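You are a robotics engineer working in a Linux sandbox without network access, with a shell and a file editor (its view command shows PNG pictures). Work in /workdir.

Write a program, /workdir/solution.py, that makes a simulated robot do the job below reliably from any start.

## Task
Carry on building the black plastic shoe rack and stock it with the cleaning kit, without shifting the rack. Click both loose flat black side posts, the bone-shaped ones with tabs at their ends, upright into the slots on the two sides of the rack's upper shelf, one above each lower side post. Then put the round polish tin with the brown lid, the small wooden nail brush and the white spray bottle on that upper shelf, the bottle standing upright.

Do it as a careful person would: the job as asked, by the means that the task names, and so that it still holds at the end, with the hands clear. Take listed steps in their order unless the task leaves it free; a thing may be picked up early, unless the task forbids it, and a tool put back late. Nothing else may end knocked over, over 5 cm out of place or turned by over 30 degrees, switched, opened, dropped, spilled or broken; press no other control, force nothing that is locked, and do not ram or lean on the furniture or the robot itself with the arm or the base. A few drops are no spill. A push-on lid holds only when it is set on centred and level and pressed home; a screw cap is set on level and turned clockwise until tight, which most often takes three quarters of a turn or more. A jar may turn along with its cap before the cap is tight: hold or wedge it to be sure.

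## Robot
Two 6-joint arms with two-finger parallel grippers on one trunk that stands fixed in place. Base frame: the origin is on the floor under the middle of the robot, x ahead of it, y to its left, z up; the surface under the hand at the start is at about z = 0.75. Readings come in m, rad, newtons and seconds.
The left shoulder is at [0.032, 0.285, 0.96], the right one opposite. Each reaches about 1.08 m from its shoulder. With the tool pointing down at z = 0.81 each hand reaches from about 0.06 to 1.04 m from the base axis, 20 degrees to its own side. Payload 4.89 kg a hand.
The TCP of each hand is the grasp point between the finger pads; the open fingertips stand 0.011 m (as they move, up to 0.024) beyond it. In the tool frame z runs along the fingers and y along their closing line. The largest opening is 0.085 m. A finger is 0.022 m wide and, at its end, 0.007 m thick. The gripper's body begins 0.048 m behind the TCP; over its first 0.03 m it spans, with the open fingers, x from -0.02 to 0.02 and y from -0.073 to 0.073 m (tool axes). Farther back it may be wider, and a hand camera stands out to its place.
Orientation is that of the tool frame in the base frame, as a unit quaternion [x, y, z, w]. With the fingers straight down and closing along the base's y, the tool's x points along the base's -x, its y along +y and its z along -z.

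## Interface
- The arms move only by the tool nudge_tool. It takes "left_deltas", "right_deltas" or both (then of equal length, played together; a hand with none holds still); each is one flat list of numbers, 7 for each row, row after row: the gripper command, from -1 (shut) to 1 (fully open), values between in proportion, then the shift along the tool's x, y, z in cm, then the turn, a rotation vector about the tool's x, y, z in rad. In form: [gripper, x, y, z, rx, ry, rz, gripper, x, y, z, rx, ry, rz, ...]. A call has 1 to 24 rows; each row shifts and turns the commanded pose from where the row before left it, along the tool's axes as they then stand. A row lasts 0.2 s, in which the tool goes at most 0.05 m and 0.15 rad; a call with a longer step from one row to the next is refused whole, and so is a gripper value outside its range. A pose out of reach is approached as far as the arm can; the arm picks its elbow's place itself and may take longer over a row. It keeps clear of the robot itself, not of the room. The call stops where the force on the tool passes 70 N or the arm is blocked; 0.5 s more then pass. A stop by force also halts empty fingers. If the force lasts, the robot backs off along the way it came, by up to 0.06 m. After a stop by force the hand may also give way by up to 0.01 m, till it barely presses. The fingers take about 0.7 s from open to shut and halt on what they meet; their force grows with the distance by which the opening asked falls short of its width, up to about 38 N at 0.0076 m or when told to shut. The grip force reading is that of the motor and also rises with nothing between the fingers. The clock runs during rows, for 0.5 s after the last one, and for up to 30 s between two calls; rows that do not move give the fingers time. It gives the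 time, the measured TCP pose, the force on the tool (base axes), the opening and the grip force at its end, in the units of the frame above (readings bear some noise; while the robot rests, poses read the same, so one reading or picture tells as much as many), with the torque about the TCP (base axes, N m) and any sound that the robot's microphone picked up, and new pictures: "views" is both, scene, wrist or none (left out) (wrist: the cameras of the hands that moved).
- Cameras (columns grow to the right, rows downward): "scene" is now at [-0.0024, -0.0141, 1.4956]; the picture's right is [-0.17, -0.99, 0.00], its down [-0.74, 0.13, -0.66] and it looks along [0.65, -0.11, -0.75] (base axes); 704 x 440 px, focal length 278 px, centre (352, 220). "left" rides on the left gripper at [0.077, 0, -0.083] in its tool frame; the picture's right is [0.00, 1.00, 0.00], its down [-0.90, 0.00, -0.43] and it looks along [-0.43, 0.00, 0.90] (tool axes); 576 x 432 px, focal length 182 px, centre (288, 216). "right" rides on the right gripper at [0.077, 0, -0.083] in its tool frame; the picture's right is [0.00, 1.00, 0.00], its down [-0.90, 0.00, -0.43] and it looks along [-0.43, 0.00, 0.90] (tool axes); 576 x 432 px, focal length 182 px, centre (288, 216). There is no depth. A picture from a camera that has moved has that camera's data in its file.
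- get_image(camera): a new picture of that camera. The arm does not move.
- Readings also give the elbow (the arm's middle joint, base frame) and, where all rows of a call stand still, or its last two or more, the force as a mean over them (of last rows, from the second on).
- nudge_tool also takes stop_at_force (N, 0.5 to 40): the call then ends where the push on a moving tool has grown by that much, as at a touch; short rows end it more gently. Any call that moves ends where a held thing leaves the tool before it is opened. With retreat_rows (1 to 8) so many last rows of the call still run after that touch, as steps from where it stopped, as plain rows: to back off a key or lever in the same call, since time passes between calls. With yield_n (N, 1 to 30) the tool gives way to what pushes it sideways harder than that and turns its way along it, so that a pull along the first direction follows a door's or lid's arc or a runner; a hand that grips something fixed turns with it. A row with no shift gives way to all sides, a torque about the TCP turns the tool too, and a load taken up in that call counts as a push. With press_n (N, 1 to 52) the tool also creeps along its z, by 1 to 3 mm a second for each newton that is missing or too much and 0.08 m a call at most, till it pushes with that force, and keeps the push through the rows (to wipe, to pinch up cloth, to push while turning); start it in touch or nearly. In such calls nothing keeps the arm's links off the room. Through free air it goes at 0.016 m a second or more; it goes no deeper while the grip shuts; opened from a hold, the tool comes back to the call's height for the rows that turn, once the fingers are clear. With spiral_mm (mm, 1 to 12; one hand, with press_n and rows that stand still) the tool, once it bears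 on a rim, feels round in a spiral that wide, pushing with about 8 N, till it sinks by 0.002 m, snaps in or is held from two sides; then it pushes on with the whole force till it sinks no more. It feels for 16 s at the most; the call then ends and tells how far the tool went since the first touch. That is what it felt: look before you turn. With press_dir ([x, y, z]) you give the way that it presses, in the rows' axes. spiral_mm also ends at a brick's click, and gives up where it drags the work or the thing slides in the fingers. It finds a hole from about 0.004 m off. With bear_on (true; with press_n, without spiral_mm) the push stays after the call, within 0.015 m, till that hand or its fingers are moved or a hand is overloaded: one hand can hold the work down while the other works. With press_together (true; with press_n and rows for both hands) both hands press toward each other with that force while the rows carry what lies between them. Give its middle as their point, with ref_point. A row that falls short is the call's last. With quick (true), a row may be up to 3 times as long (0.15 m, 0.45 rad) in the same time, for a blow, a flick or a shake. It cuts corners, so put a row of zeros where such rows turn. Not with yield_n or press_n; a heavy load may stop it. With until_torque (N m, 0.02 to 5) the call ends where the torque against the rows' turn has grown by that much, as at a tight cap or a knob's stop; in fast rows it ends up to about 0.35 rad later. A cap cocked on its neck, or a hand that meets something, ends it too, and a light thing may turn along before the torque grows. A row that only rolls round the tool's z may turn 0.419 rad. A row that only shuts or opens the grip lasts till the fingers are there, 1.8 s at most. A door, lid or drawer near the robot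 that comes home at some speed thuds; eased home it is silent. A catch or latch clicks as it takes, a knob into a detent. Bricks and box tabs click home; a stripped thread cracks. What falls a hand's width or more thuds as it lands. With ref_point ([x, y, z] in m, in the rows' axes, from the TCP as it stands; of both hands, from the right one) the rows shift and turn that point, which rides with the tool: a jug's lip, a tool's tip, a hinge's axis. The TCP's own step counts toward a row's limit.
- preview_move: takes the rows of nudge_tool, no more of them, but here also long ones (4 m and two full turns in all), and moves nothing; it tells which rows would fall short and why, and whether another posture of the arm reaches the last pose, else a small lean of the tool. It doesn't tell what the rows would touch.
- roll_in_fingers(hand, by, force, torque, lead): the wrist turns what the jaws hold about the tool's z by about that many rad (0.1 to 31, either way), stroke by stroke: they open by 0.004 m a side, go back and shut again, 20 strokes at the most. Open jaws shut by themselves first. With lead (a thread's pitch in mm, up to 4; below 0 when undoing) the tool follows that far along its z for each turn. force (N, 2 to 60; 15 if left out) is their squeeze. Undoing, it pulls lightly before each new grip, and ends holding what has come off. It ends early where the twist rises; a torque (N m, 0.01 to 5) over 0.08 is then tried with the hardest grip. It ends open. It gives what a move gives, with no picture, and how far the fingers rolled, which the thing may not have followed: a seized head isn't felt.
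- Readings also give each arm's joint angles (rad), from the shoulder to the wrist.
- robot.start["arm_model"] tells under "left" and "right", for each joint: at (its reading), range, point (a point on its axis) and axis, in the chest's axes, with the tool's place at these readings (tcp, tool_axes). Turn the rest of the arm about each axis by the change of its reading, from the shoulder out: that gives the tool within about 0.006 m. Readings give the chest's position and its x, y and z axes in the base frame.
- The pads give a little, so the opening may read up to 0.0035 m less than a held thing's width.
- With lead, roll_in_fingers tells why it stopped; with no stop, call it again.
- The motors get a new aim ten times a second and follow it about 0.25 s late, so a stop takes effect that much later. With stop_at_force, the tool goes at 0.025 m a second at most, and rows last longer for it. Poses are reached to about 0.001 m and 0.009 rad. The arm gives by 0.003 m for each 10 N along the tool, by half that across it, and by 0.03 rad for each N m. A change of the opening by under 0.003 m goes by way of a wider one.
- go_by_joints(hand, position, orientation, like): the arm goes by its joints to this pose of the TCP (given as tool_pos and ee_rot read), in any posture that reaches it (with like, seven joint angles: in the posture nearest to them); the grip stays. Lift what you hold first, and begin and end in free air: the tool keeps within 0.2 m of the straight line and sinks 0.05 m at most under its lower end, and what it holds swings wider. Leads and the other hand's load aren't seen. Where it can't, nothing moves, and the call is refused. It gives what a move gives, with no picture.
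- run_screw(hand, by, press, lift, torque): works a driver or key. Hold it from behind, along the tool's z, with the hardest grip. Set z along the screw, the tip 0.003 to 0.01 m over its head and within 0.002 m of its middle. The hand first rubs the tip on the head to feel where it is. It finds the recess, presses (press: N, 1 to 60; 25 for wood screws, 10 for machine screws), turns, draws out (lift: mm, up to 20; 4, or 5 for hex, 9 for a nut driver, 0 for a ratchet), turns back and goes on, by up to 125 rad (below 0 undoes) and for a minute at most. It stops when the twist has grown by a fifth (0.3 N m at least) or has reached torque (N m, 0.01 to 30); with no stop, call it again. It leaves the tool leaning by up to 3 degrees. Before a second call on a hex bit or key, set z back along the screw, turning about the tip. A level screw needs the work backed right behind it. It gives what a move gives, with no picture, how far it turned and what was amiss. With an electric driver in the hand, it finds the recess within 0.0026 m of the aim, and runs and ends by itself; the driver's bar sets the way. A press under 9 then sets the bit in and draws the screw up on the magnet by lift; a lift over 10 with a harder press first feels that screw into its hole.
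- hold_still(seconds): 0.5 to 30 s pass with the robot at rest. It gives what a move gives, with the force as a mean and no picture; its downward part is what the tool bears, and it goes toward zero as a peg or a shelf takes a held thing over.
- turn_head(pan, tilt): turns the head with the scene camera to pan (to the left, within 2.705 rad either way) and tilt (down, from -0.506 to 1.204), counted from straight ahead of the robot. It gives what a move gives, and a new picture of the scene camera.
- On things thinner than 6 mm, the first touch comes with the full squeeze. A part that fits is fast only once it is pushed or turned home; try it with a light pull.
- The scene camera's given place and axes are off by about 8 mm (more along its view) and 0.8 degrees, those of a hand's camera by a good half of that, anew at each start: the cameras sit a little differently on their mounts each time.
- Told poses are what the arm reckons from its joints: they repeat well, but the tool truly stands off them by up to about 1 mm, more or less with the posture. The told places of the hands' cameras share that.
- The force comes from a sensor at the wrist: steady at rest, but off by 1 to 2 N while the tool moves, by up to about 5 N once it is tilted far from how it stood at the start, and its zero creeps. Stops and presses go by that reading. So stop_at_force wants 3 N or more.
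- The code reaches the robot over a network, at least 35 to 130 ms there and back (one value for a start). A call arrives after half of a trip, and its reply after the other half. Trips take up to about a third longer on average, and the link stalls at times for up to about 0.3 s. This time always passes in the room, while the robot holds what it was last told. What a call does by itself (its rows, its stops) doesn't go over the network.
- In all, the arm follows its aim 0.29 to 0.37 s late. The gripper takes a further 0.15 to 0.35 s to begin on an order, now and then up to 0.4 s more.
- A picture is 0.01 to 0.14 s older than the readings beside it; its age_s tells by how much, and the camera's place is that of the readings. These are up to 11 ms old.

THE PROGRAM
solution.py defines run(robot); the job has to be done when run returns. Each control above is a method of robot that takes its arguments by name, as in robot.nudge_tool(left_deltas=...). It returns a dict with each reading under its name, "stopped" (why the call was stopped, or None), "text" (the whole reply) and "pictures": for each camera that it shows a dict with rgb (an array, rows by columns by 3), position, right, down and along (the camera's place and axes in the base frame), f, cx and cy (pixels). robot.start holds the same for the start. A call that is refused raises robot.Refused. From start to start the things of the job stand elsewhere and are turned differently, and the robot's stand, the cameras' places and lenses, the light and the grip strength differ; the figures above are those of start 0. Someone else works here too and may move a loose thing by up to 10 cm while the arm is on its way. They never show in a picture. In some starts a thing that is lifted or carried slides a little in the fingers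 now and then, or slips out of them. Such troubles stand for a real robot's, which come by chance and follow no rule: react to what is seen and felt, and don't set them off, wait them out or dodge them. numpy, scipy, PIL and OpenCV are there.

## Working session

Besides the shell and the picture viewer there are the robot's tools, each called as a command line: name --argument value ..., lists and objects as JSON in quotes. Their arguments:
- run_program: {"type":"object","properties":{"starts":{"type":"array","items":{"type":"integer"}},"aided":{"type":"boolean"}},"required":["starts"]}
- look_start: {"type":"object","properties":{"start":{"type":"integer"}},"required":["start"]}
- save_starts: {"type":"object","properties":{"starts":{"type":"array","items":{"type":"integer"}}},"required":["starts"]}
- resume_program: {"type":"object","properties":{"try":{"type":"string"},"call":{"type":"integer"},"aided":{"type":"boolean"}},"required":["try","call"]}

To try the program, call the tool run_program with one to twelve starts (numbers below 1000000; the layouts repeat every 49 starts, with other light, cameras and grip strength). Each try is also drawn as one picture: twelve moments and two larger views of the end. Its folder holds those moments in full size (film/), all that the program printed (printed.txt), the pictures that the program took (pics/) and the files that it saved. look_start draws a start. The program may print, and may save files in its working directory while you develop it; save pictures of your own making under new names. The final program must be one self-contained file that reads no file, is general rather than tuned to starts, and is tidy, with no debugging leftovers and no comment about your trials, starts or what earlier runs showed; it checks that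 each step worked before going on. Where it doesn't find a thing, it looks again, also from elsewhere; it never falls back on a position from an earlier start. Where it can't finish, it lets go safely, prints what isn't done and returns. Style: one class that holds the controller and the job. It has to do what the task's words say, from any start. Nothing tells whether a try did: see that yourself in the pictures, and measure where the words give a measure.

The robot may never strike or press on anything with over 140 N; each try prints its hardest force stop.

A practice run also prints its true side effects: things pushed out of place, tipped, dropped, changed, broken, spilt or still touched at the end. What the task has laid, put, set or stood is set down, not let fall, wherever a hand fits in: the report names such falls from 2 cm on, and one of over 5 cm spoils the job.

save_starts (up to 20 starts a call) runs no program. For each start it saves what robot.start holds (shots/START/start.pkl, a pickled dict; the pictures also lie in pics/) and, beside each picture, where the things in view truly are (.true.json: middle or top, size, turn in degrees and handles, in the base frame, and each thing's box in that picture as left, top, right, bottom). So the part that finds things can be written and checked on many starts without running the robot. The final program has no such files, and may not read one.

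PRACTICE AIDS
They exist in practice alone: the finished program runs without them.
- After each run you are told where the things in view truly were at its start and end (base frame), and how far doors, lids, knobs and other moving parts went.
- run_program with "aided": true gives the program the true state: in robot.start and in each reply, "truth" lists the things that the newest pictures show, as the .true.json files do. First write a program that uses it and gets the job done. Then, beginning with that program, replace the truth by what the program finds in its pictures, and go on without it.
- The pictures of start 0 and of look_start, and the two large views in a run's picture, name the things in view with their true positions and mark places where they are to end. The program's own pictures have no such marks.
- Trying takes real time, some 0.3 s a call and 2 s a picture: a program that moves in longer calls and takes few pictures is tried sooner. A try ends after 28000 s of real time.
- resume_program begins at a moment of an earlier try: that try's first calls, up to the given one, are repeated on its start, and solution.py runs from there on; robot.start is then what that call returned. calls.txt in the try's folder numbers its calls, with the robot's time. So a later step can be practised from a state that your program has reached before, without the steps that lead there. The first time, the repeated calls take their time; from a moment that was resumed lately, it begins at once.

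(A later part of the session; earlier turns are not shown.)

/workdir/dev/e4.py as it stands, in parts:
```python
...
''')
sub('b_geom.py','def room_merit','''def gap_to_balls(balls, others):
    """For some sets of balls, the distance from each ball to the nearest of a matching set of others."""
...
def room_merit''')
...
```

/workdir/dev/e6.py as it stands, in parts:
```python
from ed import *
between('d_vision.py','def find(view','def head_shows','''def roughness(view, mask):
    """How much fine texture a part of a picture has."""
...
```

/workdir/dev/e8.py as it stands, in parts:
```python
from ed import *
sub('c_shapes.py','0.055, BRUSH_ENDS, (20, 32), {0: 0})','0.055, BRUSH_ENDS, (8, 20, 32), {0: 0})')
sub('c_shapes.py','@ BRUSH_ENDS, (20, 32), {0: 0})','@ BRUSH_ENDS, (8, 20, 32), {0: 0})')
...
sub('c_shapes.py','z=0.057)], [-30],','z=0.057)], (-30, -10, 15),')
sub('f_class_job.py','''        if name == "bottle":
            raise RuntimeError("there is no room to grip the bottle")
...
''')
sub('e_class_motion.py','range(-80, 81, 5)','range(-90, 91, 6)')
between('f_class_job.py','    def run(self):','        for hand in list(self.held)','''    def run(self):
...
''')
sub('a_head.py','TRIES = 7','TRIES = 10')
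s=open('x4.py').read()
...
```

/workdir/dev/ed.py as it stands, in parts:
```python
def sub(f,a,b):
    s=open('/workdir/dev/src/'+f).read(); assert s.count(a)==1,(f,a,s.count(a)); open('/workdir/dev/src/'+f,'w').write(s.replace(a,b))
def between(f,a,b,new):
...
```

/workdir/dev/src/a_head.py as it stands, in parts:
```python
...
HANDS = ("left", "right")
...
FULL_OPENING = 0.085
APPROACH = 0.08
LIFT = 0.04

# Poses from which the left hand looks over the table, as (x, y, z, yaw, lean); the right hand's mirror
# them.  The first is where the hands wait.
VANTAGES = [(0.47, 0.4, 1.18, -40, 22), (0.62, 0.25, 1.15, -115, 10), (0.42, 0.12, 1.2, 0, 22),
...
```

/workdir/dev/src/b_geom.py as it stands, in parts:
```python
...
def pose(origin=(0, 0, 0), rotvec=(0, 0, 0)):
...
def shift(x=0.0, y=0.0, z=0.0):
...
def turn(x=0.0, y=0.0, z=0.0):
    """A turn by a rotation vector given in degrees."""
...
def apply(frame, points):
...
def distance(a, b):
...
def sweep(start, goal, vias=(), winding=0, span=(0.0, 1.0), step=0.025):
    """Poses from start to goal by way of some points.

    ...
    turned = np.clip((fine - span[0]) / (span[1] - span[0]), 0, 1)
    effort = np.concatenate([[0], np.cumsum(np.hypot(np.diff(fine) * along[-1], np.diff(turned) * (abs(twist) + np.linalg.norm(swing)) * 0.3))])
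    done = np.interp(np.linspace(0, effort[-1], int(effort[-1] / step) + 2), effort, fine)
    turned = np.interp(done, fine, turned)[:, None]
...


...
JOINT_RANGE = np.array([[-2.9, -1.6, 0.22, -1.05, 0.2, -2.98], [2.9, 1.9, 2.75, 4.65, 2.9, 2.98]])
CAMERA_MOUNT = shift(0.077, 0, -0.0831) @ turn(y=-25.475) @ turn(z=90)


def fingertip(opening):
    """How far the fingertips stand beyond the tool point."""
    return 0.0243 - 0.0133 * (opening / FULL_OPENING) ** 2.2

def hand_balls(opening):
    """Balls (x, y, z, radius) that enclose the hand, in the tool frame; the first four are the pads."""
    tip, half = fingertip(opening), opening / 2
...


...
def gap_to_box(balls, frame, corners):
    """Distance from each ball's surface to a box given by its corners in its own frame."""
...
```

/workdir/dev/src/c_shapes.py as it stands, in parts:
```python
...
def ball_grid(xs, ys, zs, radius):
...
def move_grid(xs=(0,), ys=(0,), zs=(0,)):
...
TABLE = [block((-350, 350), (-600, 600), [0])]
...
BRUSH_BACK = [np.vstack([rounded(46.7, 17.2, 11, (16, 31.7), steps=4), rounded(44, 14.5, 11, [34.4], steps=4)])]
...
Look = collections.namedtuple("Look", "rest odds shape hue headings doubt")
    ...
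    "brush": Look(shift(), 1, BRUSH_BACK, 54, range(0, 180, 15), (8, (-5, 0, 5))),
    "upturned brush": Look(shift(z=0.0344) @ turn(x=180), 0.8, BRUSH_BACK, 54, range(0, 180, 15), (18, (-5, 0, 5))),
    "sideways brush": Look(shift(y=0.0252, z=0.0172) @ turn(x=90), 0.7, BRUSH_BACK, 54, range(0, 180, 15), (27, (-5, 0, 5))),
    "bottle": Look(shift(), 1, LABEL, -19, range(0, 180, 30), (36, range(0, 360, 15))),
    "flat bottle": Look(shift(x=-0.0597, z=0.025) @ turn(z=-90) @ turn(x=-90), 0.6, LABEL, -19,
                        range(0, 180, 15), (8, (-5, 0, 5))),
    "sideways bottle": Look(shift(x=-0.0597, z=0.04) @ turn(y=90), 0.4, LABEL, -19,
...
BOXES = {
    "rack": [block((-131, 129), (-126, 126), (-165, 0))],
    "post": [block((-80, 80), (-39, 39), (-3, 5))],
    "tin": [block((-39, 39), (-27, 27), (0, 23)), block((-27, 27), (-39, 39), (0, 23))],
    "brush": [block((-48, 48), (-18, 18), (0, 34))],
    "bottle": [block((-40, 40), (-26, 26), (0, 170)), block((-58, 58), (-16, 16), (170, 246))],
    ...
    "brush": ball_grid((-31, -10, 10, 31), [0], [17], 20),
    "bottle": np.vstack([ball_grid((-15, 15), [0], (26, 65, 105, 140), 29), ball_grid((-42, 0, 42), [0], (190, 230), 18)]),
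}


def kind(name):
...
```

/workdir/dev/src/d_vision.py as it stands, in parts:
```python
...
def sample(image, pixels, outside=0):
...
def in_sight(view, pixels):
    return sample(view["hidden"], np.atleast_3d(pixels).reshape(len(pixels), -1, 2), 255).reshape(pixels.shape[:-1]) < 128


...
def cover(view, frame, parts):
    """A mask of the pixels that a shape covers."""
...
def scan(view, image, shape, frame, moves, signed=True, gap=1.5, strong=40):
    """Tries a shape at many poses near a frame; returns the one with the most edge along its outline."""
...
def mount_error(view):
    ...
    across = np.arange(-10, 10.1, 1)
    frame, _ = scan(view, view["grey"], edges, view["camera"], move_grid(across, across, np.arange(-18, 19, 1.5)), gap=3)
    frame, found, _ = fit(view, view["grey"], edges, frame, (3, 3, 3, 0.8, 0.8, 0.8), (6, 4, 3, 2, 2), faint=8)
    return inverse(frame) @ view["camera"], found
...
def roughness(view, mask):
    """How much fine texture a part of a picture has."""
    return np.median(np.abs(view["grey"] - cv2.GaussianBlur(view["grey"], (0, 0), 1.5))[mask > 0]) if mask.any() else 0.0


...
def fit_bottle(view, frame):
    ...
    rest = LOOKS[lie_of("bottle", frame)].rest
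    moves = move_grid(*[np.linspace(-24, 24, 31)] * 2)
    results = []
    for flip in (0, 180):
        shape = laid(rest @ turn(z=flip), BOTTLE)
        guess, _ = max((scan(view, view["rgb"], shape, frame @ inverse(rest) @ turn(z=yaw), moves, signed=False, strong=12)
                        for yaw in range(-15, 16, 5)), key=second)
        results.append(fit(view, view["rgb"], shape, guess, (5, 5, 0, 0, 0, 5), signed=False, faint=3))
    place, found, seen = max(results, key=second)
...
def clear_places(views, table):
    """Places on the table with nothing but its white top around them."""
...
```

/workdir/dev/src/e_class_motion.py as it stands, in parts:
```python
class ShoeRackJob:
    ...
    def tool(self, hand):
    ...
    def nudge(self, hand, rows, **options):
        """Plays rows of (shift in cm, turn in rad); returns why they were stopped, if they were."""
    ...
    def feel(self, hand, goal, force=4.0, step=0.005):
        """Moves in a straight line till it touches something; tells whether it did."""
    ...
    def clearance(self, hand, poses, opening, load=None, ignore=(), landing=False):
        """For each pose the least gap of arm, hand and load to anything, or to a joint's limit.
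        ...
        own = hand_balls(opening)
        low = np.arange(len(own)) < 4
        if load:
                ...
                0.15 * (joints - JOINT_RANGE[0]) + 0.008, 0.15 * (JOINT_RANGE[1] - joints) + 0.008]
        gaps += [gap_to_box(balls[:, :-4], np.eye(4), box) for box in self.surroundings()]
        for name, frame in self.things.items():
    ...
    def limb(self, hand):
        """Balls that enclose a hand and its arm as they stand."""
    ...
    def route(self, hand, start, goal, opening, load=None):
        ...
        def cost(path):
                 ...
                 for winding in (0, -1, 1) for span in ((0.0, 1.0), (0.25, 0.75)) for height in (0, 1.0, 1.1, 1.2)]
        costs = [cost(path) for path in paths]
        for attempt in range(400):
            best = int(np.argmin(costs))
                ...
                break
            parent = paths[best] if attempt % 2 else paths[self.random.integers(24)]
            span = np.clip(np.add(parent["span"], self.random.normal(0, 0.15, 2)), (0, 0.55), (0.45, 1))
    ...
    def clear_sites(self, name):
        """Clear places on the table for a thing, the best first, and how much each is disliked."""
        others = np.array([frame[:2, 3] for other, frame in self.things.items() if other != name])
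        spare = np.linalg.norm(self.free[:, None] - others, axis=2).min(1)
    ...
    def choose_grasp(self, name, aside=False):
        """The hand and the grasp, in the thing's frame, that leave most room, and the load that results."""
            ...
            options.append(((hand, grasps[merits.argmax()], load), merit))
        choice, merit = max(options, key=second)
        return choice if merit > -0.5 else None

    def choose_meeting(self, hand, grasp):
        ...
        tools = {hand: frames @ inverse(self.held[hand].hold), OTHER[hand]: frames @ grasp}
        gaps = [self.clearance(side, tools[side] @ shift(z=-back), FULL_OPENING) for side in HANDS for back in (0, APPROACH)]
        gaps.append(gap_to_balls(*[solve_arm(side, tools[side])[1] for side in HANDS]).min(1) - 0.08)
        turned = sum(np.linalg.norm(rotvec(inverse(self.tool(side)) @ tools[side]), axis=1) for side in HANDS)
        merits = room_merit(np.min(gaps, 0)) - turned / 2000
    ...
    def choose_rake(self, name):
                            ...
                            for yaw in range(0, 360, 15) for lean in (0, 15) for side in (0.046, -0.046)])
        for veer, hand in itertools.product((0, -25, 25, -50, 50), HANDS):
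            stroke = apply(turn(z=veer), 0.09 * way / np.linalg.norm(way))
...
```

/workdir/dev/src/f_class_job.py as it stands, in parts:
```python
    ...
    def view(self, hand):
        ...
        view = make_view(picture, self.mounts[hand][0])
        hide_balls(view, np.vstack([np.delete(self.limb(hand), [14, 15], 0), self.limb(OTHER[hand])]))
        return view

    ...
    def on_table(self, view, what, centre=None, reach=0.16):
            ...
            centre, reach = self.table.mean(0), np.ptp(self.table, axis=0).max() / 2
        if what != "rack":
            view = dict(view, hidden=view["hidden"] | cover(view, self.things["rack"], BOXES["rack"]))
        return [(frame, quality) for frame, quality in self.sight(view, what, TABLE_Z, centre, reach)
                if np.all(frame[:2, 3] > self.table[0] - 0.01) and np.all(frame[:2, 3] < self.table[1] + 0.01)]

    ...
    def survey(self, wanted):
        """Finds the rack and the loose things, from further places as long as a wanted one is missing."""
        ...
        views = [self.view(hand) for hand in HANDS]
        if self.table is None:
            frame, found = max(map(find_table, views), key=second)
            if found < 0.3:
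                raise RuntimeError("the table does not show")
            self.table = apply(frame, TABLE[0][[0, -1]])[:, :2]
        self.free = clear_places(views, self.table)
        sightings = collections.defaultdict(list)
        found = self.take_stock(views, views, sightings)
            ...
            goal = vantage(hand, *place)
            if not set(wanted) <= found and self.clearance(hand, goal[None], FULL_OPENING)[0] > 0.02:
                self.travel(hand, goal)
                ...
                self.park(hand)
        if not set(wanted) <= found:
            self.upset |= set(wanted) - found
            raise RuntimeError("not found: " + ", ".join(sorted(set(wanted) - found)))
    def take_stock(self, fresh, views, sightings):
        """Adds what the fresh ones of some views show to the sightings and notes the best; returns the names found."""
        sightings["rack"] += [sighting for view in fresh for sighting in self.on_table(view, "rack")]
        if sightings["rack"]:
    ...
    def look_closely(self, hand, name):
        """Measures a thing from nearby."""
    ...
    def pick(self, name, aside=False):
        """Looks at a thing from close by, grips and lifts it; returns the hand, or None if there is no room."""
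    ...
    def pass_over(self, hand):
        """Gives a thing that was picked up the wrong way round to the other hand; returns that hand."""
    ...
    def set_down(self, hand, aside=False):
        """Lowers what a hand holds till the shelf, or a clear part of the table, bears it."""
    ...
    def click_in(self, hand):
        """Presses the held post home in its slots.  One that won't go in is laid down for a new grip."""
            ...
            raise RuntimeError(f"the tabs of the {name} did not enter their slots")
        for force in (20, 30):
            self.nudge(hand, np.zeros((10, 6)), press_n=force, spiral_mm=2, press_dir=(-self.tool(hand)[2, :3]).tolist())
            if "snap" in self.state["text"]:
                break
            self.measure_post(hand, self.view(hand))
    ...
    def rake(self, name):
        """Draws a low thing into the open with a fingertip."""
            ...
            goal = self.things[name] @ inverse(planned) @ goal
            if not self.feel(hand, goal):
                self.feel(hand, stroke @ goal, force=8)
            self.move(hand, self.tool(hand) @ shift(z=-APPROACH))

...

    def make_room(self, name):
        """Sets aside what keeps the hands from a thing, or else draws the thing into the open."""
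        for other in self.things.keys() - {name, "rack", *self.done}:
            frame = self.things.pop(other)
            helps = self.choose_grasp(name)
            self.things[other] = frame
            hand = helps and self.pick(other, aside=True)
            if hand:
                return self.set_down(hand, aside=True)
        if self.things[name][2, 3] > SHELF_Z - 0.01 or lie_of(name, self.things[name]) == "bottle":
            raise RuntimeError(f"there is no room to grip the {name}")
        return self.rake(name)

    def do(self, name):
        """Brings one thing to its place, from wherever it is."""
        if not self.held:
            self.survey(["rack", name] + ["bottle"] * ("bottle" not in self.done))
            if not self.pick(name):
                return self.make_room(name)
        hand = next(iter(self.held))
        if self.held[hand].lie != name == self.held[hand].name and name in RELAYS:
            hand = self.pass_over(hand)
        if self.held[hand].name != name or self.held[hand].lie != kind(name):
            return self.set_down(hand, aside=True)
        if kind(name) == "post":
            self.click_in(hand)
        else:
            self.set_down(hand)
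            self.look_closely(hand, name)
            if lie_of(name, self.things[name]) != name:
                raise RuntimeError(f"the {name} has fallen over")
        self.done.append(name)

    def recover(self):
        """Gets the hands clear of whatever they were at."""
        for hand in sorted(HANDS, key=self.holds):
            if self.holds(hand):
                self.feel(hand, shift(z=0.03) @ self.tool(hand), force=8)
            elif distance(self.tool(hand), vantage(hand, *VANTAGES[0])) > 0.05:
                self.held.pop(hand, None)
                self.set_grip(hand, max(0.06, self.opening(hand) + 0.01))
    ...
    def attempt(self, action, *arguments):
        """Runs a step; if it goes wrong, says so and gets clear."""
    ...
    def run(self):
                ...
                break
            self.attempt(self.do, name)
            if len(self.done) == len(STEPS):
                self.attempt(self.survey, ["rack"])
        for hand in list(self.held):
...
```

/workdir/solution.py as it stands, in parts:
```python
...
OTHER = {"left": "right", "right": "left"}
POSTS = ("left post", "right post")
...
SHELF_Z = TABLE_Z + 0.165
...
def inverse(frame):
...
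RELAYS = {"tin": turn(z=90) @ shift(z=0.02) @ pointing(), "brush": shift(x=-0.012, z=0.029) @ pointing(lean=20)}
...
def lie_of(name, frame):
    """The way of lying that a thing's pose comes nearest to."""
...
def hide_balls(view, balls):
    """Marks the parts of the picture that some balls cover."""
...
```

View /workdir/dev/v.png

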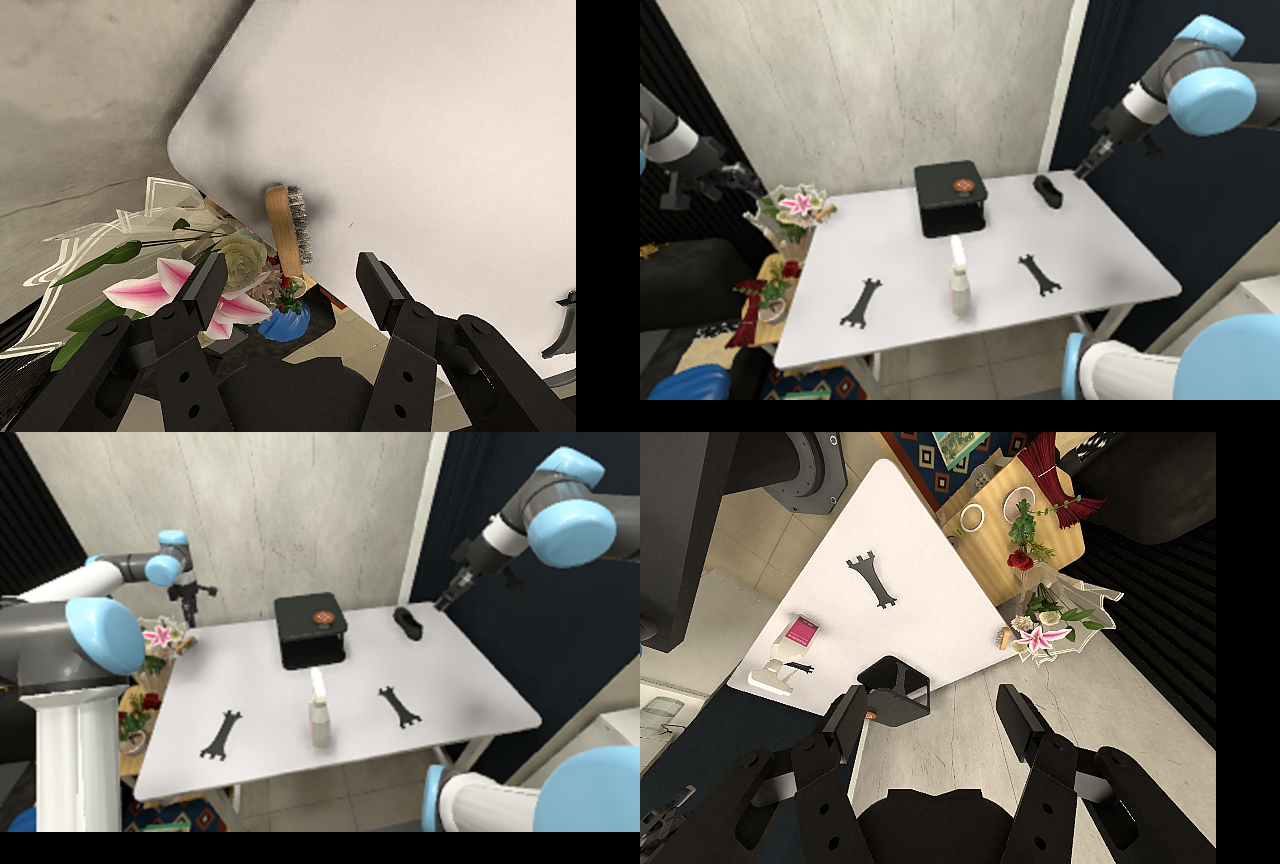

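```bash
cd /workdir/dev; cat > /tmp/e.py <<'E'
import sys; sys.path.insert(0,'/workdir/dev')
from ed import *
# rake: no crash without candidates, varied choice
between('e_class_motion.py','        for veer, hand in itertools.product((0, -25, 25, -50, 50), HANDS):','        return choice\n' if False else '        choice, merit = max(options, key=second)\n        if merit < -0.5:\n            raise RuntimeError(f"there is no room to reach',
'''        for veer, hand in itertools.product(self.random.uniform(-12, 12) + np.arange(-50, 51, 25), HANDS):
            stroke = apply(turn(z=veer), 0.09 * way / np.linalg.norm(way))
            paths = np.insert(tips[:, None] + np.linspace(0, 0.5, 9)[:, None] * stroke + (0, 0, 0.01), 3, 0, axis=2)
            gaps = gap_to_box(paths, frame, BOXES[kind(name)][0])
            behind = tips[(gaps[:, 0] > 0.012) & (gaps.min(1) < -0.004)]
            if len(behind):
                tools = np.vstack([pose(tip) @ fingers for tip in behind])
                rooms = np.min([self.clearance(hand, tools, FULL_OPENING, landing=True),
                                self.clearance(hand, pose(stroke) @ tools, FULL_OPENING, ignore=[name], landing=True),
                                self.clearance(hand, tools @ shift(z=-APPROACH), FULL_OPENING)], 0)
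                merit = room_merit(rooms.max()) - self.random.uniform(0, abs(veer) / 2000)
                options.append(((hand, tools[rooms.argmax()], pose(stroke)), merit))
''')
sub('e_class_motion.py','''        choice, merit = max(options, key=second)
        if merit < -0.5:
            raise RuntimeError(f"there is no room to reach''','''        choice, merit = max(options, key=second, default=(None, RULED_OUT))
        if merit <= RULED_OUT:
            raise RuntimeError(f"there is no room to reach''')
sub('e_class_motion.py','''        others = np.array([frame[:2, 3]''','''        if not len(self.free):
            raise RuntimeError("no clear place shows on the table")
        others = np.array([frame[:2, 3]''')
sub('a_head.py','LIFT = 0.04\n','LIFT = 0.04\n# A pose whose merit is no higher than this has too little room around it.\nRULED_OUT = -0.5\n')
for f in ('e_class_motion.py','f_class_job.py'):
    p='/workdir/dev/src/'+f; s=open(p).read()
    s=s.replace('> -0.5','> RULED_OUT').replace('< -0.5','<= RULED_OUT'); open(p,'w').write(s)
sub('f_class_job.py','''            if not self.feel(hand, goal):
                self.feel(hand, stroke @ goal, force=8)
''','''            if self.feel(hand, goal) and distance(self.tool(hand), goal) > 0.008:
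                raise RuntimeError(f"the fingers met something on the way behind the {name}")
            self.feel(hand, stroke @ self.tool(hand), force=8)
''')
# survey: the table too is looked for from elsewhere
sub('f_class_job.py','''        if self.table is None:
            frame, found = max(map(find_table, views), key=second)
            if found < 0.3:
                raise RuntimeError("the table does not show")
            self.table = apply(frame, TABLE[0][[0, -1]])[:, :2]
        self.free = clear_places(views, self.table)
''','')
sub('f_class_job.py','''        sightings["rack"] += [sighting for view in fresh''','''        if self.table is None:
            frame, quality = max(map(find_table, fresh), key=second)
            if quality < 0.3:
                return set()
            self.table, fresh = apply(frame, TABLE[0][[0, -1]])[:, :2], views
        self.free = clear_places(views, self.table)
        sightings["rack"] += [sighting for view in fresh''')
sub('f_class_job.py','''        if what != "rack":
            view = dict(view, hidden=view["hidden"] | cover(view, self.things["rack"], BOXES["rack"]))
''','''        if what != "rack":
            for name in ("rack", *self.done):
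                view = dict(view, hidden=view["hidden"] | cover(view, self.things[name], BOXES[kind(name)]))
''')
E
python3 /tmp/e.py; grep -n "RULED_OUT" src/*.py | wc -l; python3 t37.py 2>&1 | cut -c1-220 | head -8
```

```text
8
(['38/27', '38/45', 'l L12 t0 38/35 (-75,-42,-60)', 'l L33 t0 28/19 (3,30,-0)', 'r L20 t0 106/26 (50,-45,15)'], [np.float64(0.026830503892829836), np.float64(0.04472493151930032), np.float64(0.03474551732809571), np.floa
(['38/27', '19/47', 'l L12 t0 38/35 (-75,-42,-60)', 'FAIL brush', 'r L20 t0 101/42 (50,-45,60)'], [np.float64(0.026999412281484943), np.float64(0.04696022436835252), np.float64(0.03474551732809568), -1, np.float64(0.0423
left [0.971 0.282 0.75 ] -80.0 [0.948 0.327 0.766] [ 0.183 -0.183 -0.966] [0.707 0.707 0.   ] [-0.053 -0.073  0.   ] [0.01] [[ 0.29 -0.8 ]
 [ 0.99  0.42]] 7.157946586608887
upturned brush left [0.493 0.006 1.148] [-0.557 -0.693  0.458] [ 0.471  0.823 -0.318] gap 0.025 True True 2.9s
upturned brush (0.5, -0.1, 100) None
upturned brush left [0.5   0.047 1.13 ] [-0.702 -0.393  0.594] [ 0.633  0.575 -0.518] gap 0.025 True True 2.3s
sideways brush left [0.468 0.076 1.034] [-0.773 -0.266 -0.576] [ 0.466  0.462 -0.755] gap 0.028 True True 2.7s
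```

```bash
cd /workdir/dev; cat > /tmp/e.py <<'E'
import sys; sys.path.insert(0,'/workdir/dev')
from ed import *
between('f_class_job.py','    def make_room(self, name):','    def recover(self):','''    def make_room(self, name):
        """Sets aside what keeps the hands from a thing, or else draws the thing into the open."""
        for other in sorted(self.things.keys() - {name, "rack", *self.done}):
            frame = self.things.pop(other)
            helps = self.choose_grasp(name)
            self.things[other] = frame
            hand = helps and self.pick(other, aside=True)
            if hand:
                self.set_down(hand, aside=True)
                return
        if self.things[name][2, 3] > SHELF_Z - 0.01 or lie_of(name, self.things[name]) in ("post", "bottle"):
            raise RuntimeError(f"there is no room to grip the {name}")
        self.rake(name)

    def stock(self, hand):
        """Sets what a hand holds on the upper shelf and sees that it stands there."""
        name = self.held[hand].name
        self.set_down(hand)
        self.look_closely(hand, name)
        if lie_of(name, self.things[name]) != name:
            raise RuntimeError(f"the {name} has fallen over")

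    def advance(self, name):
        """Brings a thing to its place from wherever it is, or else does what has to come first.

        The bottle is always looked for too, since it is tall enough to be in the way of the arms.
        """
        if not self.held:
            self.survey({"rack", name, "bottle"} - set(self.done))
            if not self.pick(name):
                self.make_room(name)
                return
        hand, load = next(iter(self.held.items()))
        wrong_way = load.lie != kind(name)
        if load.name != name or (wrong_way and name not in RELAYS):
            self.set_down(hand, aside=True)
            return
        if wrong_way:
            hand = self.pass_over(hand)
        if name in POSTS:
            self.click_in(hand)
        else:
            self.stock(hand)
        self.done.append(name)

''')
sub('f_class_job.py','self.attempt(self.do, name)','self.attempt(self.advance, name)')
sub('f_class_job.py','self.attempt(self.survey, ["rack"])','self.attempt(self.survey, {"rack"})')
p='/workdir/dev/src/f_class_job.py'; s=open(p).read()
s=s.replace('if not set(wanted) <= found and','if wanted - found and').replace('if not set(wanted) <= found:','if wanted - found:').replace('set(wanted) - found','wanted - found')
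open(p,'w').write(s)
sub('f_class_job.py','''        hide_balls(view, np.vstack([np.delete(self.limb(hand), [14, 15], 0), self.limb(OTHER[hand])]))
''','''        hide_balls(view, np.vstack([np.delete(self.limb(hand), CAMERA_BALLS, 0), self.limb(OTHER[hand])]))
''')
sub('b_geom.py','''turn(z=90)


def fingertip''','''turn(z=90)
# Which of the balls of a hand enclose its pads and its camera, and how many of an arm's last its upper arm.
PAD_BALLS, CAMERA_BALLS, UPPER_ARM_BALLS = (0, 1, 2, 3), (14, 15), 4


def fingertip''')
sub('b_geom.py','in the tool frame; the first four are the pads."""','in the tool frame."""')
sub('e_class_motion.py','low = np.arange(len(own)) < 4','low = np.isin(np.arange(len(own)), PAD_BALLS)')
sub('e_class_motion.py','balls[:, :-4]','balls[:, :-UPPER_ARM_BALLS]')
sub('e_class_motion.py','''        costs = [cost(path) for path in paths]
''','''        costs, plain = [cost(path) for path in paths], len(paths)
''')
sub('e_class_motion.py','self.random.integers(24)','self.random.integers(plain)')
sub('b_geom.py','''    effort = np.concatenate([[0], np.cumsum(np.hypot(np.diff(fine) * along[-1], np.diff(turned) * (abs(twist) + np.linalg.norm(swing)) * 0.3))])
''','''    arc = 0.3 * (abs(twist) + np.linalg.norm(swing))
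    effort = np.concatenate([[0], np.cumsum(np.hypot(np.diff(fine) * along[-1], np.diff(turned) * arc))])
''')
E
python3 /tmp/e.py; sh build.sh final; awk 'length>120{print FILENAME": "FNR": "length}' /workdir/solution.py; python3 -m pyflakes /workdir/solution.py 2>&1 | head
```

```text
1230 /workdir/solution.py
/workdir/solution.py: 263: 125
/workdir/solution.py: 311: 123
/workdir/solution.py: 379: 122
/workdir/solution.py: 507: 121
/workdir/solution.py: 559: 121
/workdir/solution.py: 595: 123
/workdir/solution.py: 834: 125
/workdir/solution.py: 1115: 121
python3.13: No module named pyflakes
```

```bash
cd /workdir/dev; cat > /tmp/e.py <<'E'
import sys; sys.path.insert(0,'/workdir/dev')
from ed import *
sub('c_shapes.py','''    "upturned brush": Look(shift(z=0.0344) @ turn(x=180), 0.8, BRUSH_BACK, 54, range(0, 180, 15), (18, (-5, 0, 5))),
    "sideways brush": Look(shift(y=0.0252, z=0.0172) @ turn(x=90), 0.7, BRUSH_BACK, 54, range(0, 180, 15), (27, (-5, 0, 5))),
''','''    "upturned brush": Look(shift(z=0.0344) @ turn(x=180), 0.8, BRUSH_BACK, 54,
                           range(0, 180, 15), (18, (-5, 0, 5))),
    "sideways brush": Look(shift(y=0.0252, z=0.0172) @ turn(x=90), 0.7, BRUSH_BACK, 54,
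                           range(0, 180, 15), (27, (-5, 0, 5))),
''')
sub('c_shapes.py','''    "bottle": np.vstack([ball_grid((-15, 15), [0], (26, 65, 105, 140), 29), ball_grid((-42, 0, 42), [0], (190, 230), 18)]),
''','''    "bottle": np.vstack([ball_grid((-15, 15), [0], (26, 65, 105, 140), 29),
                         ball_grid((-42, 0, 42), [0], (190, 230), 18)]),
''')
sub('d_vision.py','''    return sample(view["hidden"], np.atleast_3d(pixels).reshape(len(pixels), -1, 2), 255).reshape(pixels.shape[:-1]) < 128
''','''    hidden = sample(view["hidden"], np.reshape(pixels, (len(pixels), -1, 2)), 255)
    return hidden.reshape(pixels.shape[:-1]) < 128
''')
sub('d_vision.py','''    frame, _ = scan(view, view["grey"], edges, view["camera"], move_grid(across, across, np.arange(-18, 19, 1.5)), gap=3)
''','''    moves = move_grid(across, across, np.arange(-18, 19, 1.5))
    frame, _ = scan(view, view["grey"], edges, view["camera"], moves, gap=3)
''')
sub('d_vision.py','''    return np.median(np.abs(view["grey"] - cv2.GaussianBlur(view["grey"], (0, 0), 1.5))[mask > 0]) if mask.any() else 0.0
''','''    detail = np.abs(view["grey"] - cv2.GaussianBlur(view["grey"], (0, 0), 1.5))
    return np.median(detail[mask > 0]) if mask.any() else 0.0
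''')
sub('d_vision.py','''        guess, _ = max((scan(view, view["rgb"], shape, frame @ inverse(rest) @ turn(z=yaw), moves, signed=False, strong=12)
                        for yaw in range(-15, 16, 5)), key=second)
''','''        guess, _ = max((scan(view, view["rgb"], shape, g, moves, signed=False, strong=12) for g in guesses), key=second)
''')
sub('d_vision.py','''    moves = move_grid(*[np.linspace(-24, 24, 31)] * 2)
''','''    guesses = [frame @ inverse(rest) @ turn(z=yaw) for yaw in range(-15, 16, 5)]
    moves = move_grid(*[np.linspace(-24, 24, 31)] * 2)
''')
sub('e_class_motion.py','''        gaps = [self.clearance(side, tools[side] @ shift(z=-back), FULL_OPENING) for side in HANDS for back in (0, APPROACH)]
''','''        gaps = [self.clearance(side, tools[side] @ shift(z=-back), FULL_OPENING)
                for side in HANDS for back in (0, APPROACH)]
''')
sub('f_class_job.py','''        for force in (20, 30):
            self.nudge(hand, np.zeros((10, 6)), press_n=force, spiral_mm=2, press_dir=(-self.tool(hand)[2, :3]).tolist())
''','''        for force in (20, 30):
            down = -self.tool(hand)[2, :3]
            self.nudge(hand, np.zeros((10, 6)), press_n=force, spiral_mm=2, press_dir=down.tolist())
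''')
E
python3 /tmp/e.py; sh build.sh final; awk 'length>120{print FILENAME": "FNR": "length}' /workdir/solution.py; sh build.sh
```

```text
1238 /workdir/solution.py
1294 /workdir/solution.py
```

run_program --starts '[44,46,47,97,50,52,54,56,58,60,62,64]'

```text
start 44: the program crashed; ended at 122 s after 54 calls; force stops 0; side effects: none; picture: runs/023_start44/film.png
truly, at the start (base frame, m): middle rack shelf middle [0.792, -0.077, 0.906], turned -88.0 degrees; brown shoe polish tin middle [0.62, 0.37, 0.76], turned -90.0 degrees; middle rack shelf top [0.792, -0.077, 0.915], turned -88.0 degrees; nail brush middle [0.66, 0.278, 0.767], turned -7.0 degrees; shoe cleaner spray bottle middle [0.425, -0.076, 0.872], turned 52.0 degrees; spray trigger middle [0.409, -0.097, 0.948], turned to -0.0 degrees (shut 0.0, open 20.0)
truly, at the end (base frame, m): middle rack shelf middle [0.792, -0.077, 0.906], turned -88.0 degrees; brown shoe polish tin middle [0.62, 0.37, 0.76], turned -90.0 degrees; middle rack shelf top [0.792, -0.077, 0.915], turned -88.0 degrees; nail brush middle [0.66, 0.278, 0.767], turned -7.0 degrees; shoe cleaner spray bottle middle [0.425, -0.076, 0.872], turned 52.0 degrees; spray trigger middle [0.409, -0.097, 0.948], turned to -0.0 degrees (shut 0.0, open 20.0); loose side post middle [0.743, -0.2, 0.98], turned -88.0 degrees; brown polish lid middle [0.62, 0.37, 0.769], turned -90.0 degrees
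truly, parts that move: spray trigger turns from 0 (shut) to 20 (open) degrees: -0 at the start, -0 to -0 on the way, -0 at the end
solution.py:1269: RuntimeWarning: invalid value encountered in arccos
  wrap('choose_grasp',lambda j,o,r,n,*a: say('grasp',n,r and (r[0],r[2].lie,round(np.degrees(np.arccos(-(j.things[n]@r[1])[2,2]))),round(heading(r[1]@r[2].hold)))))
Traceback (most recent call last):
  File "solution.py", line 1292, in run
    try: ShoeRackJob(R).run()
         ~~~~~~~~~~~~~~~~~~^^
  File "solution.py", line 1226, in run
    self.attempt(self.advance, name)
    ~~~~~~~~~~~~^^^^^^^^^^^^^^^^^^^^
  File "solution.py", line 1213, in attempt
    action(*arguments)
    ~~~~~~^^^^^^^^^^^^
  File "solution.py", line 1180, in advance
    if not self.pick(name):
           ~~~~~~~~~^^^^^^
  File "solution.py", line 1014, in pick
    choice = self.choose_grasp(name, aside)
  File "solution.py", line 1265, in g
    old=(dict(self.things),dict(self.held)); r=f(self,*a,**k); after(self,old,r,*a); return r
                                                               ~~~~~^^^^^^^^^^^^^^^
  File "solution.py", line 1269, in <lambda>
    wrap('choose_grasp',lambda j,o,r,n,*a: say('grasp',n,r and (r[0],r[2].lie,round(np.degrees(np.arccos(-(j.things[n]@r[1])[2,2]))),round(heading(r[1]@r[2].hold)))))
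                                                                              ~~~~~^^^^^^^^^^^^^^^^^^^^^^^^^^^^^^^^^^^^^^^^^^^^^^^^^
ValueError: cannot convert float NaN to integer

start 46: the program ran to its end; ended at 259 s after 105 calls; force stops 0; side effects: none; picture: runs/023_start46/film.png
truly, at the start (base frame, m): middle rack shelf middle [0.842, -0.027, 0.906], turned -88.0 degrees; brown shoe polish tin middle [0.67, 0.42, 0.76], turned -90.0 degrees; middle rack shelf top [0.842, -0.027, 0.915], turned -88.0 degrees; nail brush middle [0.869, 0.419, 0.767], turned 23.0 degrees; shoe cleaner spray bottle middle [0.587, 0.119, 0.872], turned 12.0 degrees; spray trigger middle [0.561, 0.114, 0.948], turned to -0.0 degrees (shut 0.0, open 20.0); loose side post middle [0.489, 0.293, 0.754], turned -80.0 degrees; lower side post middle [0.784, 0.092, 0.832], turned -88.0 degrees; brown polish lid middle [0.67, 0.42, 0.769], turned -90.0 degrees
truly, at the end (base frame, m): middle rack shelf middle [0.842, -0.028, 0.906], turned -88.0 degrees; brown shoe polish tin middle [0.769, -0.071, 0.925], turned -144.0 degrees; middle rack shelf top [0.842, -0.028, 0.915], turned -88.0 degrees; nail brush middle [0.828, 0.002, 0.932], turned 1.0 degrees; shoe cleaner spray bottle middle [0.892, -0.072, 1.037], turned 17.0 degrees
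truly, parts that move: spray trigger turns from 0 (shut) to 20 (open) degrees: -0 at the start, -0 to -0 on the way, -0 at the end
[105] both posts are clicked in and the kit is on the shelf

start 47: the program ran to its end; ended at 269 s after 106 calls; force stops 0; side effects: none; picture: runs/023_start47/film.png
truly, at the start (base frame, m): middle rack shelf middle [0.892, -0.077, 0.906], turned -88.0 degrees; brown shoe polish tin middle [0.72, 0.37, 0.76], turned -90.0 degrees; middle rack shelf top [0.892, -0.077, 0.915], turned -88.0 degrees; nail brush middle [0.991, 0.123, 0.767], turned 128.0 degrees; shoe cleaner spray bottle middle [0.511, 0.049, 0.872], turned -96.0 degrees; spray trigger middle [0.513, 0.076, 0.948], turned to -0.0 degrees (shut 0.0, open 20.0); loose side post middle [0.539, 0.243, 0.754], turned -80.0 degrees
truly, at the end (base frame, m): middle rack shelf middle [0.892, -0.078, 0.906], turned -88.0 degrees; brown shoe polish tin middle [0.818, -0.122, 0.925], turned 140.0 degrees; middle rack shelf top [0.892, -0.078, 0.915], turned -88.0 degrees; nail brush middle [0.877, -0.048, 0.932], turned -178.0 degrees; shoe cleaner spray bottle middle [0.95, -0.116, 1.037], turned -163.0 degrees
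truly, parts that move: spray trigger turns from 0 (shut) to 20 (open) degrees: -0 at the start, -0 to -0 on the way, -0 at the end
[106] both posts are clicked in and the kit is on the shelf

start 97: the program ran to its end; ended at 325 s after 123 calls; force stops 0; side effects: none; picture: runs/023_start97/film.png
truly, at the start (base frame, m): middle rack shelf middle [0.792, -0.127, 0.906], turned -88.0 degrees; brown shoe polish tin middle [0.62, 0.32, 0.76], turned -90.0 degrees; middle rack shelf top [0.792, -0.127, 0.915], turned -88.0 degrees; nail brush middle [0.971, 0.282, 0.767], turned -80.0 degrees; shoe cleaner spray bottle middle [0.523, -0.202, 0.872], turned 2.0 degrees; spray trigger middle [0.497, -0.203, 0.948], turned to -0.0 degrees (shut 0.0, open 20.0); loose side post middle [0.439, 0.193, 0.754], turned -80.0 degrees; brown polish lid middle [0.62, 0.32, 0.769], turned -90.0 degrees; lower side post middle [0.734, -0.008, 0.832], turned -88.0 degrees
truly, at the end (base frame, m): middle rack shelf middle [0.792, -0.127, 0.906], turned -88.0 degrees; brown shoe polish tin middle [0.717, -0.169, 0.925], turned -147.0 degrees; middle rack shelf top [0.792, -0.127, 0.915], turned -88.0 degrees; nail brush middle [0.775, -0.097, 0.932], turned 2.0 degrees; shoe cleaner spray bottle middle [0.833, -0.173, 1.037], turned 17.0 degrees; loose side post middle [0.742, -0.25, 0.98], turned -88.0 degrees; spray trigger middle [0.808, -0.181, 1.113], turned to -0.0 degrees (shut 0.0, open 20.0); brown polish lid middle [0.717, -0.169, 0.934], turned -147.0 degrees
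truly, parts that move: spray trigger turns from 0 (shut) to 20 (open) degrees: -0 at the start, -0 to -0 on the way, -0 at the end
[123] both posts are clicked in and the kit is on the shelf

start 50: the program ran to its end; ended at 265 s after 109 calls; force stops 0; side effects: none; picture: runs/023_start50/film.png
truly, at the start (base frame, m): middle rack shelf middle [0.842, -0.077, 0.906], turned -88.0 degrees; brown shoe polish tin middle [0.67, 0.37, 0.76], turned -90.0 degrees; middle rack shelf top [0.842, -0.077, 0.915], turned -88.0 degrees; nail brush middle [0.93, 0.25, 0.767], turned -147.0 degrees; shoe cleaner spray bottle middle [0.483, 0.018, 0.872], turned 45.0 degrees; spray trigger middle [0.464, -0.001, 0.948], turned to -0.0 degrees (shut 0.0, open 20.0)
truly, at the end (base frame, m): middle rack shelf middle [0.842, -0.077, 0.906], turned -88.0 degrees; brown shoe polish tin middle [0.767, -0.121, 0.925], turned -148.0 degrees; middle rack shelf top [0.842, -0.077, 0.915], turned -88.0 degrees; nail brush middle [0.847, -0.049, 0.932], turned 168.0 degrees; shoe cleaner spray bottle middle [0.894, -0.137, 1.037], turned 2.0 degrees; loose side post middle [0.792, -0.2, 0.98], turned -87.0 degrees
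truly, parts that move: spray trigger turns from 0 (shut) to 20 (open) degrees: -0 at the start, -0 to -0 on the way, -0 at the end
[109] both posts are clicked in and the kit is on the shelf

start 52: the program ran to its end; ended at 259 s after 106 calls; force stops 0; side effects: none; picture: runs/023_start52/film.png
truly, at the start (base frame, m): middle rack shelf middle [0.842, -0.077, 0.906], turned -88.0 degrees; brown shoe polish tin middle [0.67, 0.37, 0.76], turned -90.0 degrees; middle rack shelf top [0.842, -0.077, 0.915], turned -88.0 degrees; nail brush middle [0.971, 0.129, 0.767], turned -70.0 degrees; shoe cleaner spray bottle middle [0.391, -0.203, 0.872], turned -6.0 degrees; spray trigger middle [0.364, -0.2, 0.948], turned to -0.0 degrees (shut 0.0, open 20.0); loose side post middle [0.489, 0.243, 0.754], turned -80.0 degrees; brown polish lid middle [0.67, 0.37, 0.769], turned -90.0 degrees
truly, at the end (base frame, m): middle rack shelf middle [0.842, -0.076, 0.906], turned -88.0 degrees; brown shoe polish tin middle [0.768, -0.12, 0.925], turned -149.0 degrees; middle rack shelf top [0.842, -0.076, 0.915], turned -88.0 degrees; nail brush middle [0.831, -0.047, 0.932], turned 2.0 degrees; shoe cleaner spray bottle middle [0.883, -0.122, 1.037], turned 17.0 degrees; loose side post middle [0.792, -0.199, 0.98], turned -88.0 degrees
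truly, parts that move: spray trigger turns from 0 (shut) to 20 (open) degrees: -0 at the start, -0 to -0 on the way, -0 at the end
[106] both posts are clicked in and the kit is on the shelf

start 54: the program crashed; ended at 178 s after 72 calls; force stops 0; side effects: none; picture: runs/023_start54/film.png
truly, at the start (base frame, m): middle rack shelf middle [0.792, -0.077, 0.906], turned -88.0 degrees; brown shoe polish tin middle [0.62, 0.37, 0.76], turned -90.0 degrees; middle rack shelf top [0.792, -0.077, 0.915], turned -88.0 degrees; nail brush middle [0.721, 0.361, 0.767], turned -67.0 degrees; shoe cleaner spray bottle middle [0.56, -0.1, 0.872], turned -74.0 degrees; spray trigger middle [0.552, -0.075, 0.948], turned to -0.0 degrees (shut 0.0, open 20.0); lower side post middle [0.734, 0.042, 0.832], turned -88.0 degrees; loose side post middle [0.439, 0.243, 0.754], turned -80.0 degrees; brown polish lid middle [0.62, 0.37, 0.769], turned -90.0 degrees
truly, at the end (base frame, m): middle rack shelf middle [0.792, -0.077, 0.906], turned -88.0 degrees; brown shoe polish tin middle [0.721, -0.123, 0.925], turned 166.0 degrees; middle rack shelf top [0.792, -0.077, 0.915], turned -88.0 degrees; nail brush middle [0.721, 0.361, 0.767], turned -67.0 degrees; shoe cleaner spray bottle middle [0.56, -0.1, 0.872], turned -74.0 degrees; loose side post middle [0.742, -0.2, 0.98], turned -88.0 degrees; spray trigger middle [0.552, -0.075, 0.948], turned to -0.0 degrees (shut 0.0, open 20.0); brown polish lid middle [0.721, -0.123, 0.934], turned 166.0 degrees
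truly, parts that move: spray trigger turns from 0 (shut) to 20 (open) degrees: -0 at the start, -0 to -0 on the way, -0 at the end
solution.py:1269: RuntimeWarning: invalid value encountered in arccos
  wrap('choose_grasp',lambda j,o,r,n,*a: say('grasp',n,r and (r[0],r[2].lie,round(np.degrees(np.arccos(-(j.things[n]@r[1])[2,2]))),round(heading(r[1]@r[2].hold)))))
Traceback (most recent call last):
  File "solution.py", line 1292, in run
    try: ShoeRackJob(R).run()
         ~~~~~~~~~~~~~~~~~~^^
  File "solution.py", line 1226, in run
    self.attempt(self.advance, name)
    ~~~~~~~~~~~~^^^^^^^^^^^^^^^^^^^^
  File "solution.py", line 1213, in attempt
    action(*arguments)
    ~~~~~~^^^^^^^^^^^^
  File "solution.py", line 1180, in advance
    if not self.pick(name):
           ~~~~~~~~~^^^^^^
  File "solution.py", line 1014, in pick
    choice = self.choose_grasp(name, aside)
  File "solution.py", line 1265, in g
    old=(dict(self.things),dict(self.held)); r=f(self,*a,**k); after(self,old,r,*a); return r
                                                               ~~~~~^^^^^^^^^^^^^^^
  File "solution.py", line 1269, in <lambda>
    wrap('choose_grasp',lambda j,o,r,n,*a: say('grasp',n,r and (r[0],r[2].lie,round(np.degrees(np.arccos(-(j.things[n]@r[1])[2,2]))),round(heading(r[1]@r[2].hold)))))
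                                                                              ~~~~~^^^^^^^^^^^^^^^^^^^^^^^^^^^^^^^^^^^^^^^^^^^^^^^^^
ValueError: cannot convert float NaN to integer

start 56: the program ran to its end; ended at 291 s after 111 calls; force stops 0; side effects: none; picture: runs/023_start56/film.png
truly, at the start (base frame, m): middle rack shelf middle [0.892, -0.077, 0.906], turned -88.0 degrees; brown shoe polish tin middle [0.72, 0.37, 0.76], turned -90.0 degrees; middle rack shelf top [0.892, -0.077, 0.915], turned -88.0 degrees; nail brush middle [0.719, 0.201, 0.767], turned -41.0 degrees; shoe cleaner spray bottle middle [0.566, -0.101, 0.872], turned -97.0 degrees; spray trigger middle [0.569, -0.074, 0.948], turned to -0.0 degrees (shut 0.0, open 20.0); loose side post middle [0.539, 0.243, 0.754], turned -80.0 degrees
truly, at the end (base frame, m): middle rack shelf middle [0.892, -0.077, 0.906], turned -88.0 degrees; brown shoe polish tin middle [0.819, -0.121, 0.925], turned 92.0 degrees; middle rack shelf top [0.892, -0.077, 0.915], turned -88.0 degrees; nail brush middle [0.88, -0.047, 0.932], turned 2.0 degrees; shoe cleaner spray bottle middle [0.952, -0.117, 1.037], turned -163.0 degrees
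truly, parts that move: spray trigger turns from 0 (shut) to 20 (open) degrees: -0 at the start, -0 to -0 on the way, -0 at the end
[111] both posts are clicked in and the kit is on the shelf

start 58: the program ran to its end; ended at 271 s after 107 calls; force stops 0; side effects: none; picture: runs/023_start58/film.png
truly, at the start (base frame, m): middle rack shelf middle [0.842, -0.027, 0.906], turned -88.0 degrees; brown shoe polish tin middle [0.67, 0.42, 0.76], turned -90.0 degrees; middle rack shelf top [0.842, -0.027, 0.915], turned -88.0 degrees; nail brush middle [1.007, 0.365, 0.767], turned 175.0 degrees; shoe cleaner spray bottle middle [0.426, 0.114, 0.872], turned -140.0 degrees; spray trigger middle [0.446, 0.131, 0.948], turned to -0.0 degrees (shut 0.0, open 20.0); loose side post middle [0.487, -0.265, 0.754], turned 110.0 degrees; brown polish lid middle [0.67, 0.42, 0.769], turned -90.0 degrees; lower side post middle [0.791, -0.15, 0.832], turned -88.0 degrees; loose side post middle [0.489, 0.293, 0.754], turned -80.0 degrees
truly, at the end (base frame, m): middle rack shelf middle [0.842, -0.027, 0.906], turned -88.0 degrees; brown shoe polish tin middle [0.769, -0.074, 0.925], turned -149.0 degrees; middle rack shelf top [0.842, -0.027, 0.915], turned -88.0 degrees; nail brush middle [0.829, 0.001, 0.932], turned -178.0 degrees; shoe cleaner spray bottle middle [0.905, -0.068, 1.037], turned -163.0 degrees
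truly, parts that move: spray trigger turns from 0 (shut) to 20 (open) degrees: -0 at the start, -0 to -0 on the way, -0 at the end
[107] both posts are clicked in and the kit is on the shelf

start 60: the program ran to its end; ended at 266 s after 111 calls; force stops 0; side effects: none; picture: runs/023_start60/film.png
truly, at the start (base frame, m): middle rack shelf middle [0.792, -0.077, 0.906], turned -88.0 degrees; brown shoe polish tin middle [0.62, 0.37, 0.76], turned -90.0 degrees; middle rack shelf top [0.792, -0.077, 0.915], turned -88.0 degrees; nail brush middle [0.846, 0.253, 0.767], turned -75.0 degrees; shoe cleaner spray bottle middle [0.518, 0.018, 0.872], turned -130.0 degrees; spray trigger middle [0.535, 0.039, 0.948], turned to -0.0 degrees (shut 0.0, open 20.0); lower side post middle [0.741, -0.2, 0.832], turned -88.0 degrees
truly, at the end (base frame, m): middle rack shelf middle [0.792, -0.077, 0.906], turned -88.0 degrees; brown shoe polish tin middle [0.719, -0.121, 0.925], turned 166.0 degrees; middle rack shelf top [0.792, -0.077, 0.915], turned -88.0 degrees; nail brush middle [0.781, -0.036, 0.932], turned -59.0 degrees; shoe cleaner spray bottle middle [0.855, -0.114, 1.037], turned -148.0 degrees; loose side post middle [0.741, -0.2, 0.98], turned -89.0 degrees; brown polish lid middle [0.719, -0.121, 0.934], turned 166.0 degrees
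truly, parts that move: spray trigger turns from 0 (shut) to 20 (open) degrees: -0 at the start, -0 to -0 on the way, -0 at the end
[111] both posts are clicked in and the kit is on the shelf

start 62: the program crashed; ended at 7 s after 4 calls; force stops 0; side effects: none; picture: runs/023_start62/film.png
truly, at the start (base frame, m): middle rack shelf middle [0.892, -0.127, 0.906], turned -88.0 degrees; brown shoe polish tin middle [0.72, 0.32, 0.76], turned -90.0 degrees; middle rack shelf top [0.892, -0.127, 0.915], turned -88.0 degrees; nail brush middle [0.732, 0.218, 0.767], turned -176.0 degrees; shoe cleaner spray bottle middle [0.724, 0.062, 0.872], turned -154.0 degrees
truly, at the end (base frame, m): middle rack shelf middle [0.892, -0.127, 0.906], turned -88.0 degrees; brown shoe polish tin middle [0.72, 0.32, 0.76], turned -90.0 degrees; middle rack shelf top [0.892, -0.127, 0.915], turned -88.0 degrees; nail brush middle [0.732, 0.218, 0.767], turned -176.0 degrees; shoe cleaner spray bottle middle [0.724, 0.062, 0.872], turned -154.0 degrees; loose side post middle [0.537, -0.365, 0.754], turned 110.0 degrees
solution.py:1269: RuntimeWarning: invalid value encountered in arccos
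  wrap('choose_grasp',lambda j,o,r,n,*a: say('grasp',n,r and (r[0],r[2].lie,round(np.degrees(np.arccos(-(j.things[n]@r[1])[2,2]))),round(heading(r[1]@r[2].hold)))))
Traceback (most recent call last):
  File "solution.py", line 1292, in run
    try: ShoeRackJob(R).run()
         ~~~~~~~~~~~~~~~~~~^^
  File "solution.py", line 1226, in run
    self.attempt(self.advance, name)
    ~~~~~~~~~~~~^^^^^^^^^^^^^^^^^^^^
  File "solution.py", line 1213, in attempt
    action(*arguments)
    ~~~~~~^^^^^^^^^^^^
  File "solution.py", line 1181, in advance
    self.make_room(name)
    ~~~~~~~~~~~~~~^^^^^^
  File "solution.py", line 1157, in make_room
    hand = helps and self.pick(other, aside=True)
                     ~~~~~~~~~^^^^^^^^^^^^^^^^^^^
  File "solution.py", line 1014, in pick
    choice = self.choose_grasp(name, aside)
  File "solution.py", line 1265, in g
    old=(dict(self.things),dict(self.held)); r=f(self,*a,**k); after(self,old,r,*a); return r
                                                               ~~~~~^^^^^^^^^^^^^^^
  File "solution.py", line 1269, in <lambda>
    wrap('choose_grasp',lambda j,o,r,n,*a: say('grasp',n,r and (r[0],r[2].lie,round(np.degrees(np.arccos(-(j.things[n]@r[1])[2,2]))),round(heading(r[1]@r[2].hold)))))
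                                                                              ~~~~~^^^^^^^^^^^^^^^^^^^^^^^^^^^^^^^^^^^^^^^^^^^^^^^^^
ValueError: cannot convert float NaN to integer

start 64: the program ran to its end; ended at 264 s after 105 calls; force stops 0; side effects: none; picture: runs/023_start64/film.png
truly, at the start (base frame, m): middle rack shelf middle [0.842, -0.077, 0.906], turned -88.0 degrees; brown shoe polish tin middle [0.67, 0.37, 0.76], turned -90.0 degrees; middle rack shelf top [0.842, -0.077, 0.915], turned -88.0 degrees; nail brush middle [0.816, 0.158, 0.767], turned -163.0 degrees; shoe cleaner spray bottle middle [0.437, -0.07, 0.872], turned 141.0 degrees; spray trigger middle [0.457, -0.087, 0.948], turned to -0.0 degrees (shut 0.0, open 20.0); loose side post middle [0.487, -0.315, 0.754], turned 110.0 degrees; lower side post middle [0.791, -0.2, 0.832], turned -88.0 degrees
truly, at the end (base frame, m): middle rack shelf middle [0.842, -0.077, 0.906], turned -88.0 degrees; brown shoe polish tin middle [0.768, -0.121, 0.925], turned -149.0 degrees; middle rack shelf top [0.842, -0.077, 0.915], turned -88.0 degrees; nail brush middle [0.829, -0.046, 0.932], turned 2.0 degrees; shoe cleaner spray bottle middle [0.904, -0.12, 1.037], turned -163.0 degrees; loose side post middle [0.792, -0.2, 0.98], turned -87.0 degrees
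truly, parts that move: spray trigger turns from 0 (shut) to 20 (open) degrees: -0 at the start, -0 to -0 on the way, -0 at the end
[105] both posts are clicked in and the kit is on the shelf
```

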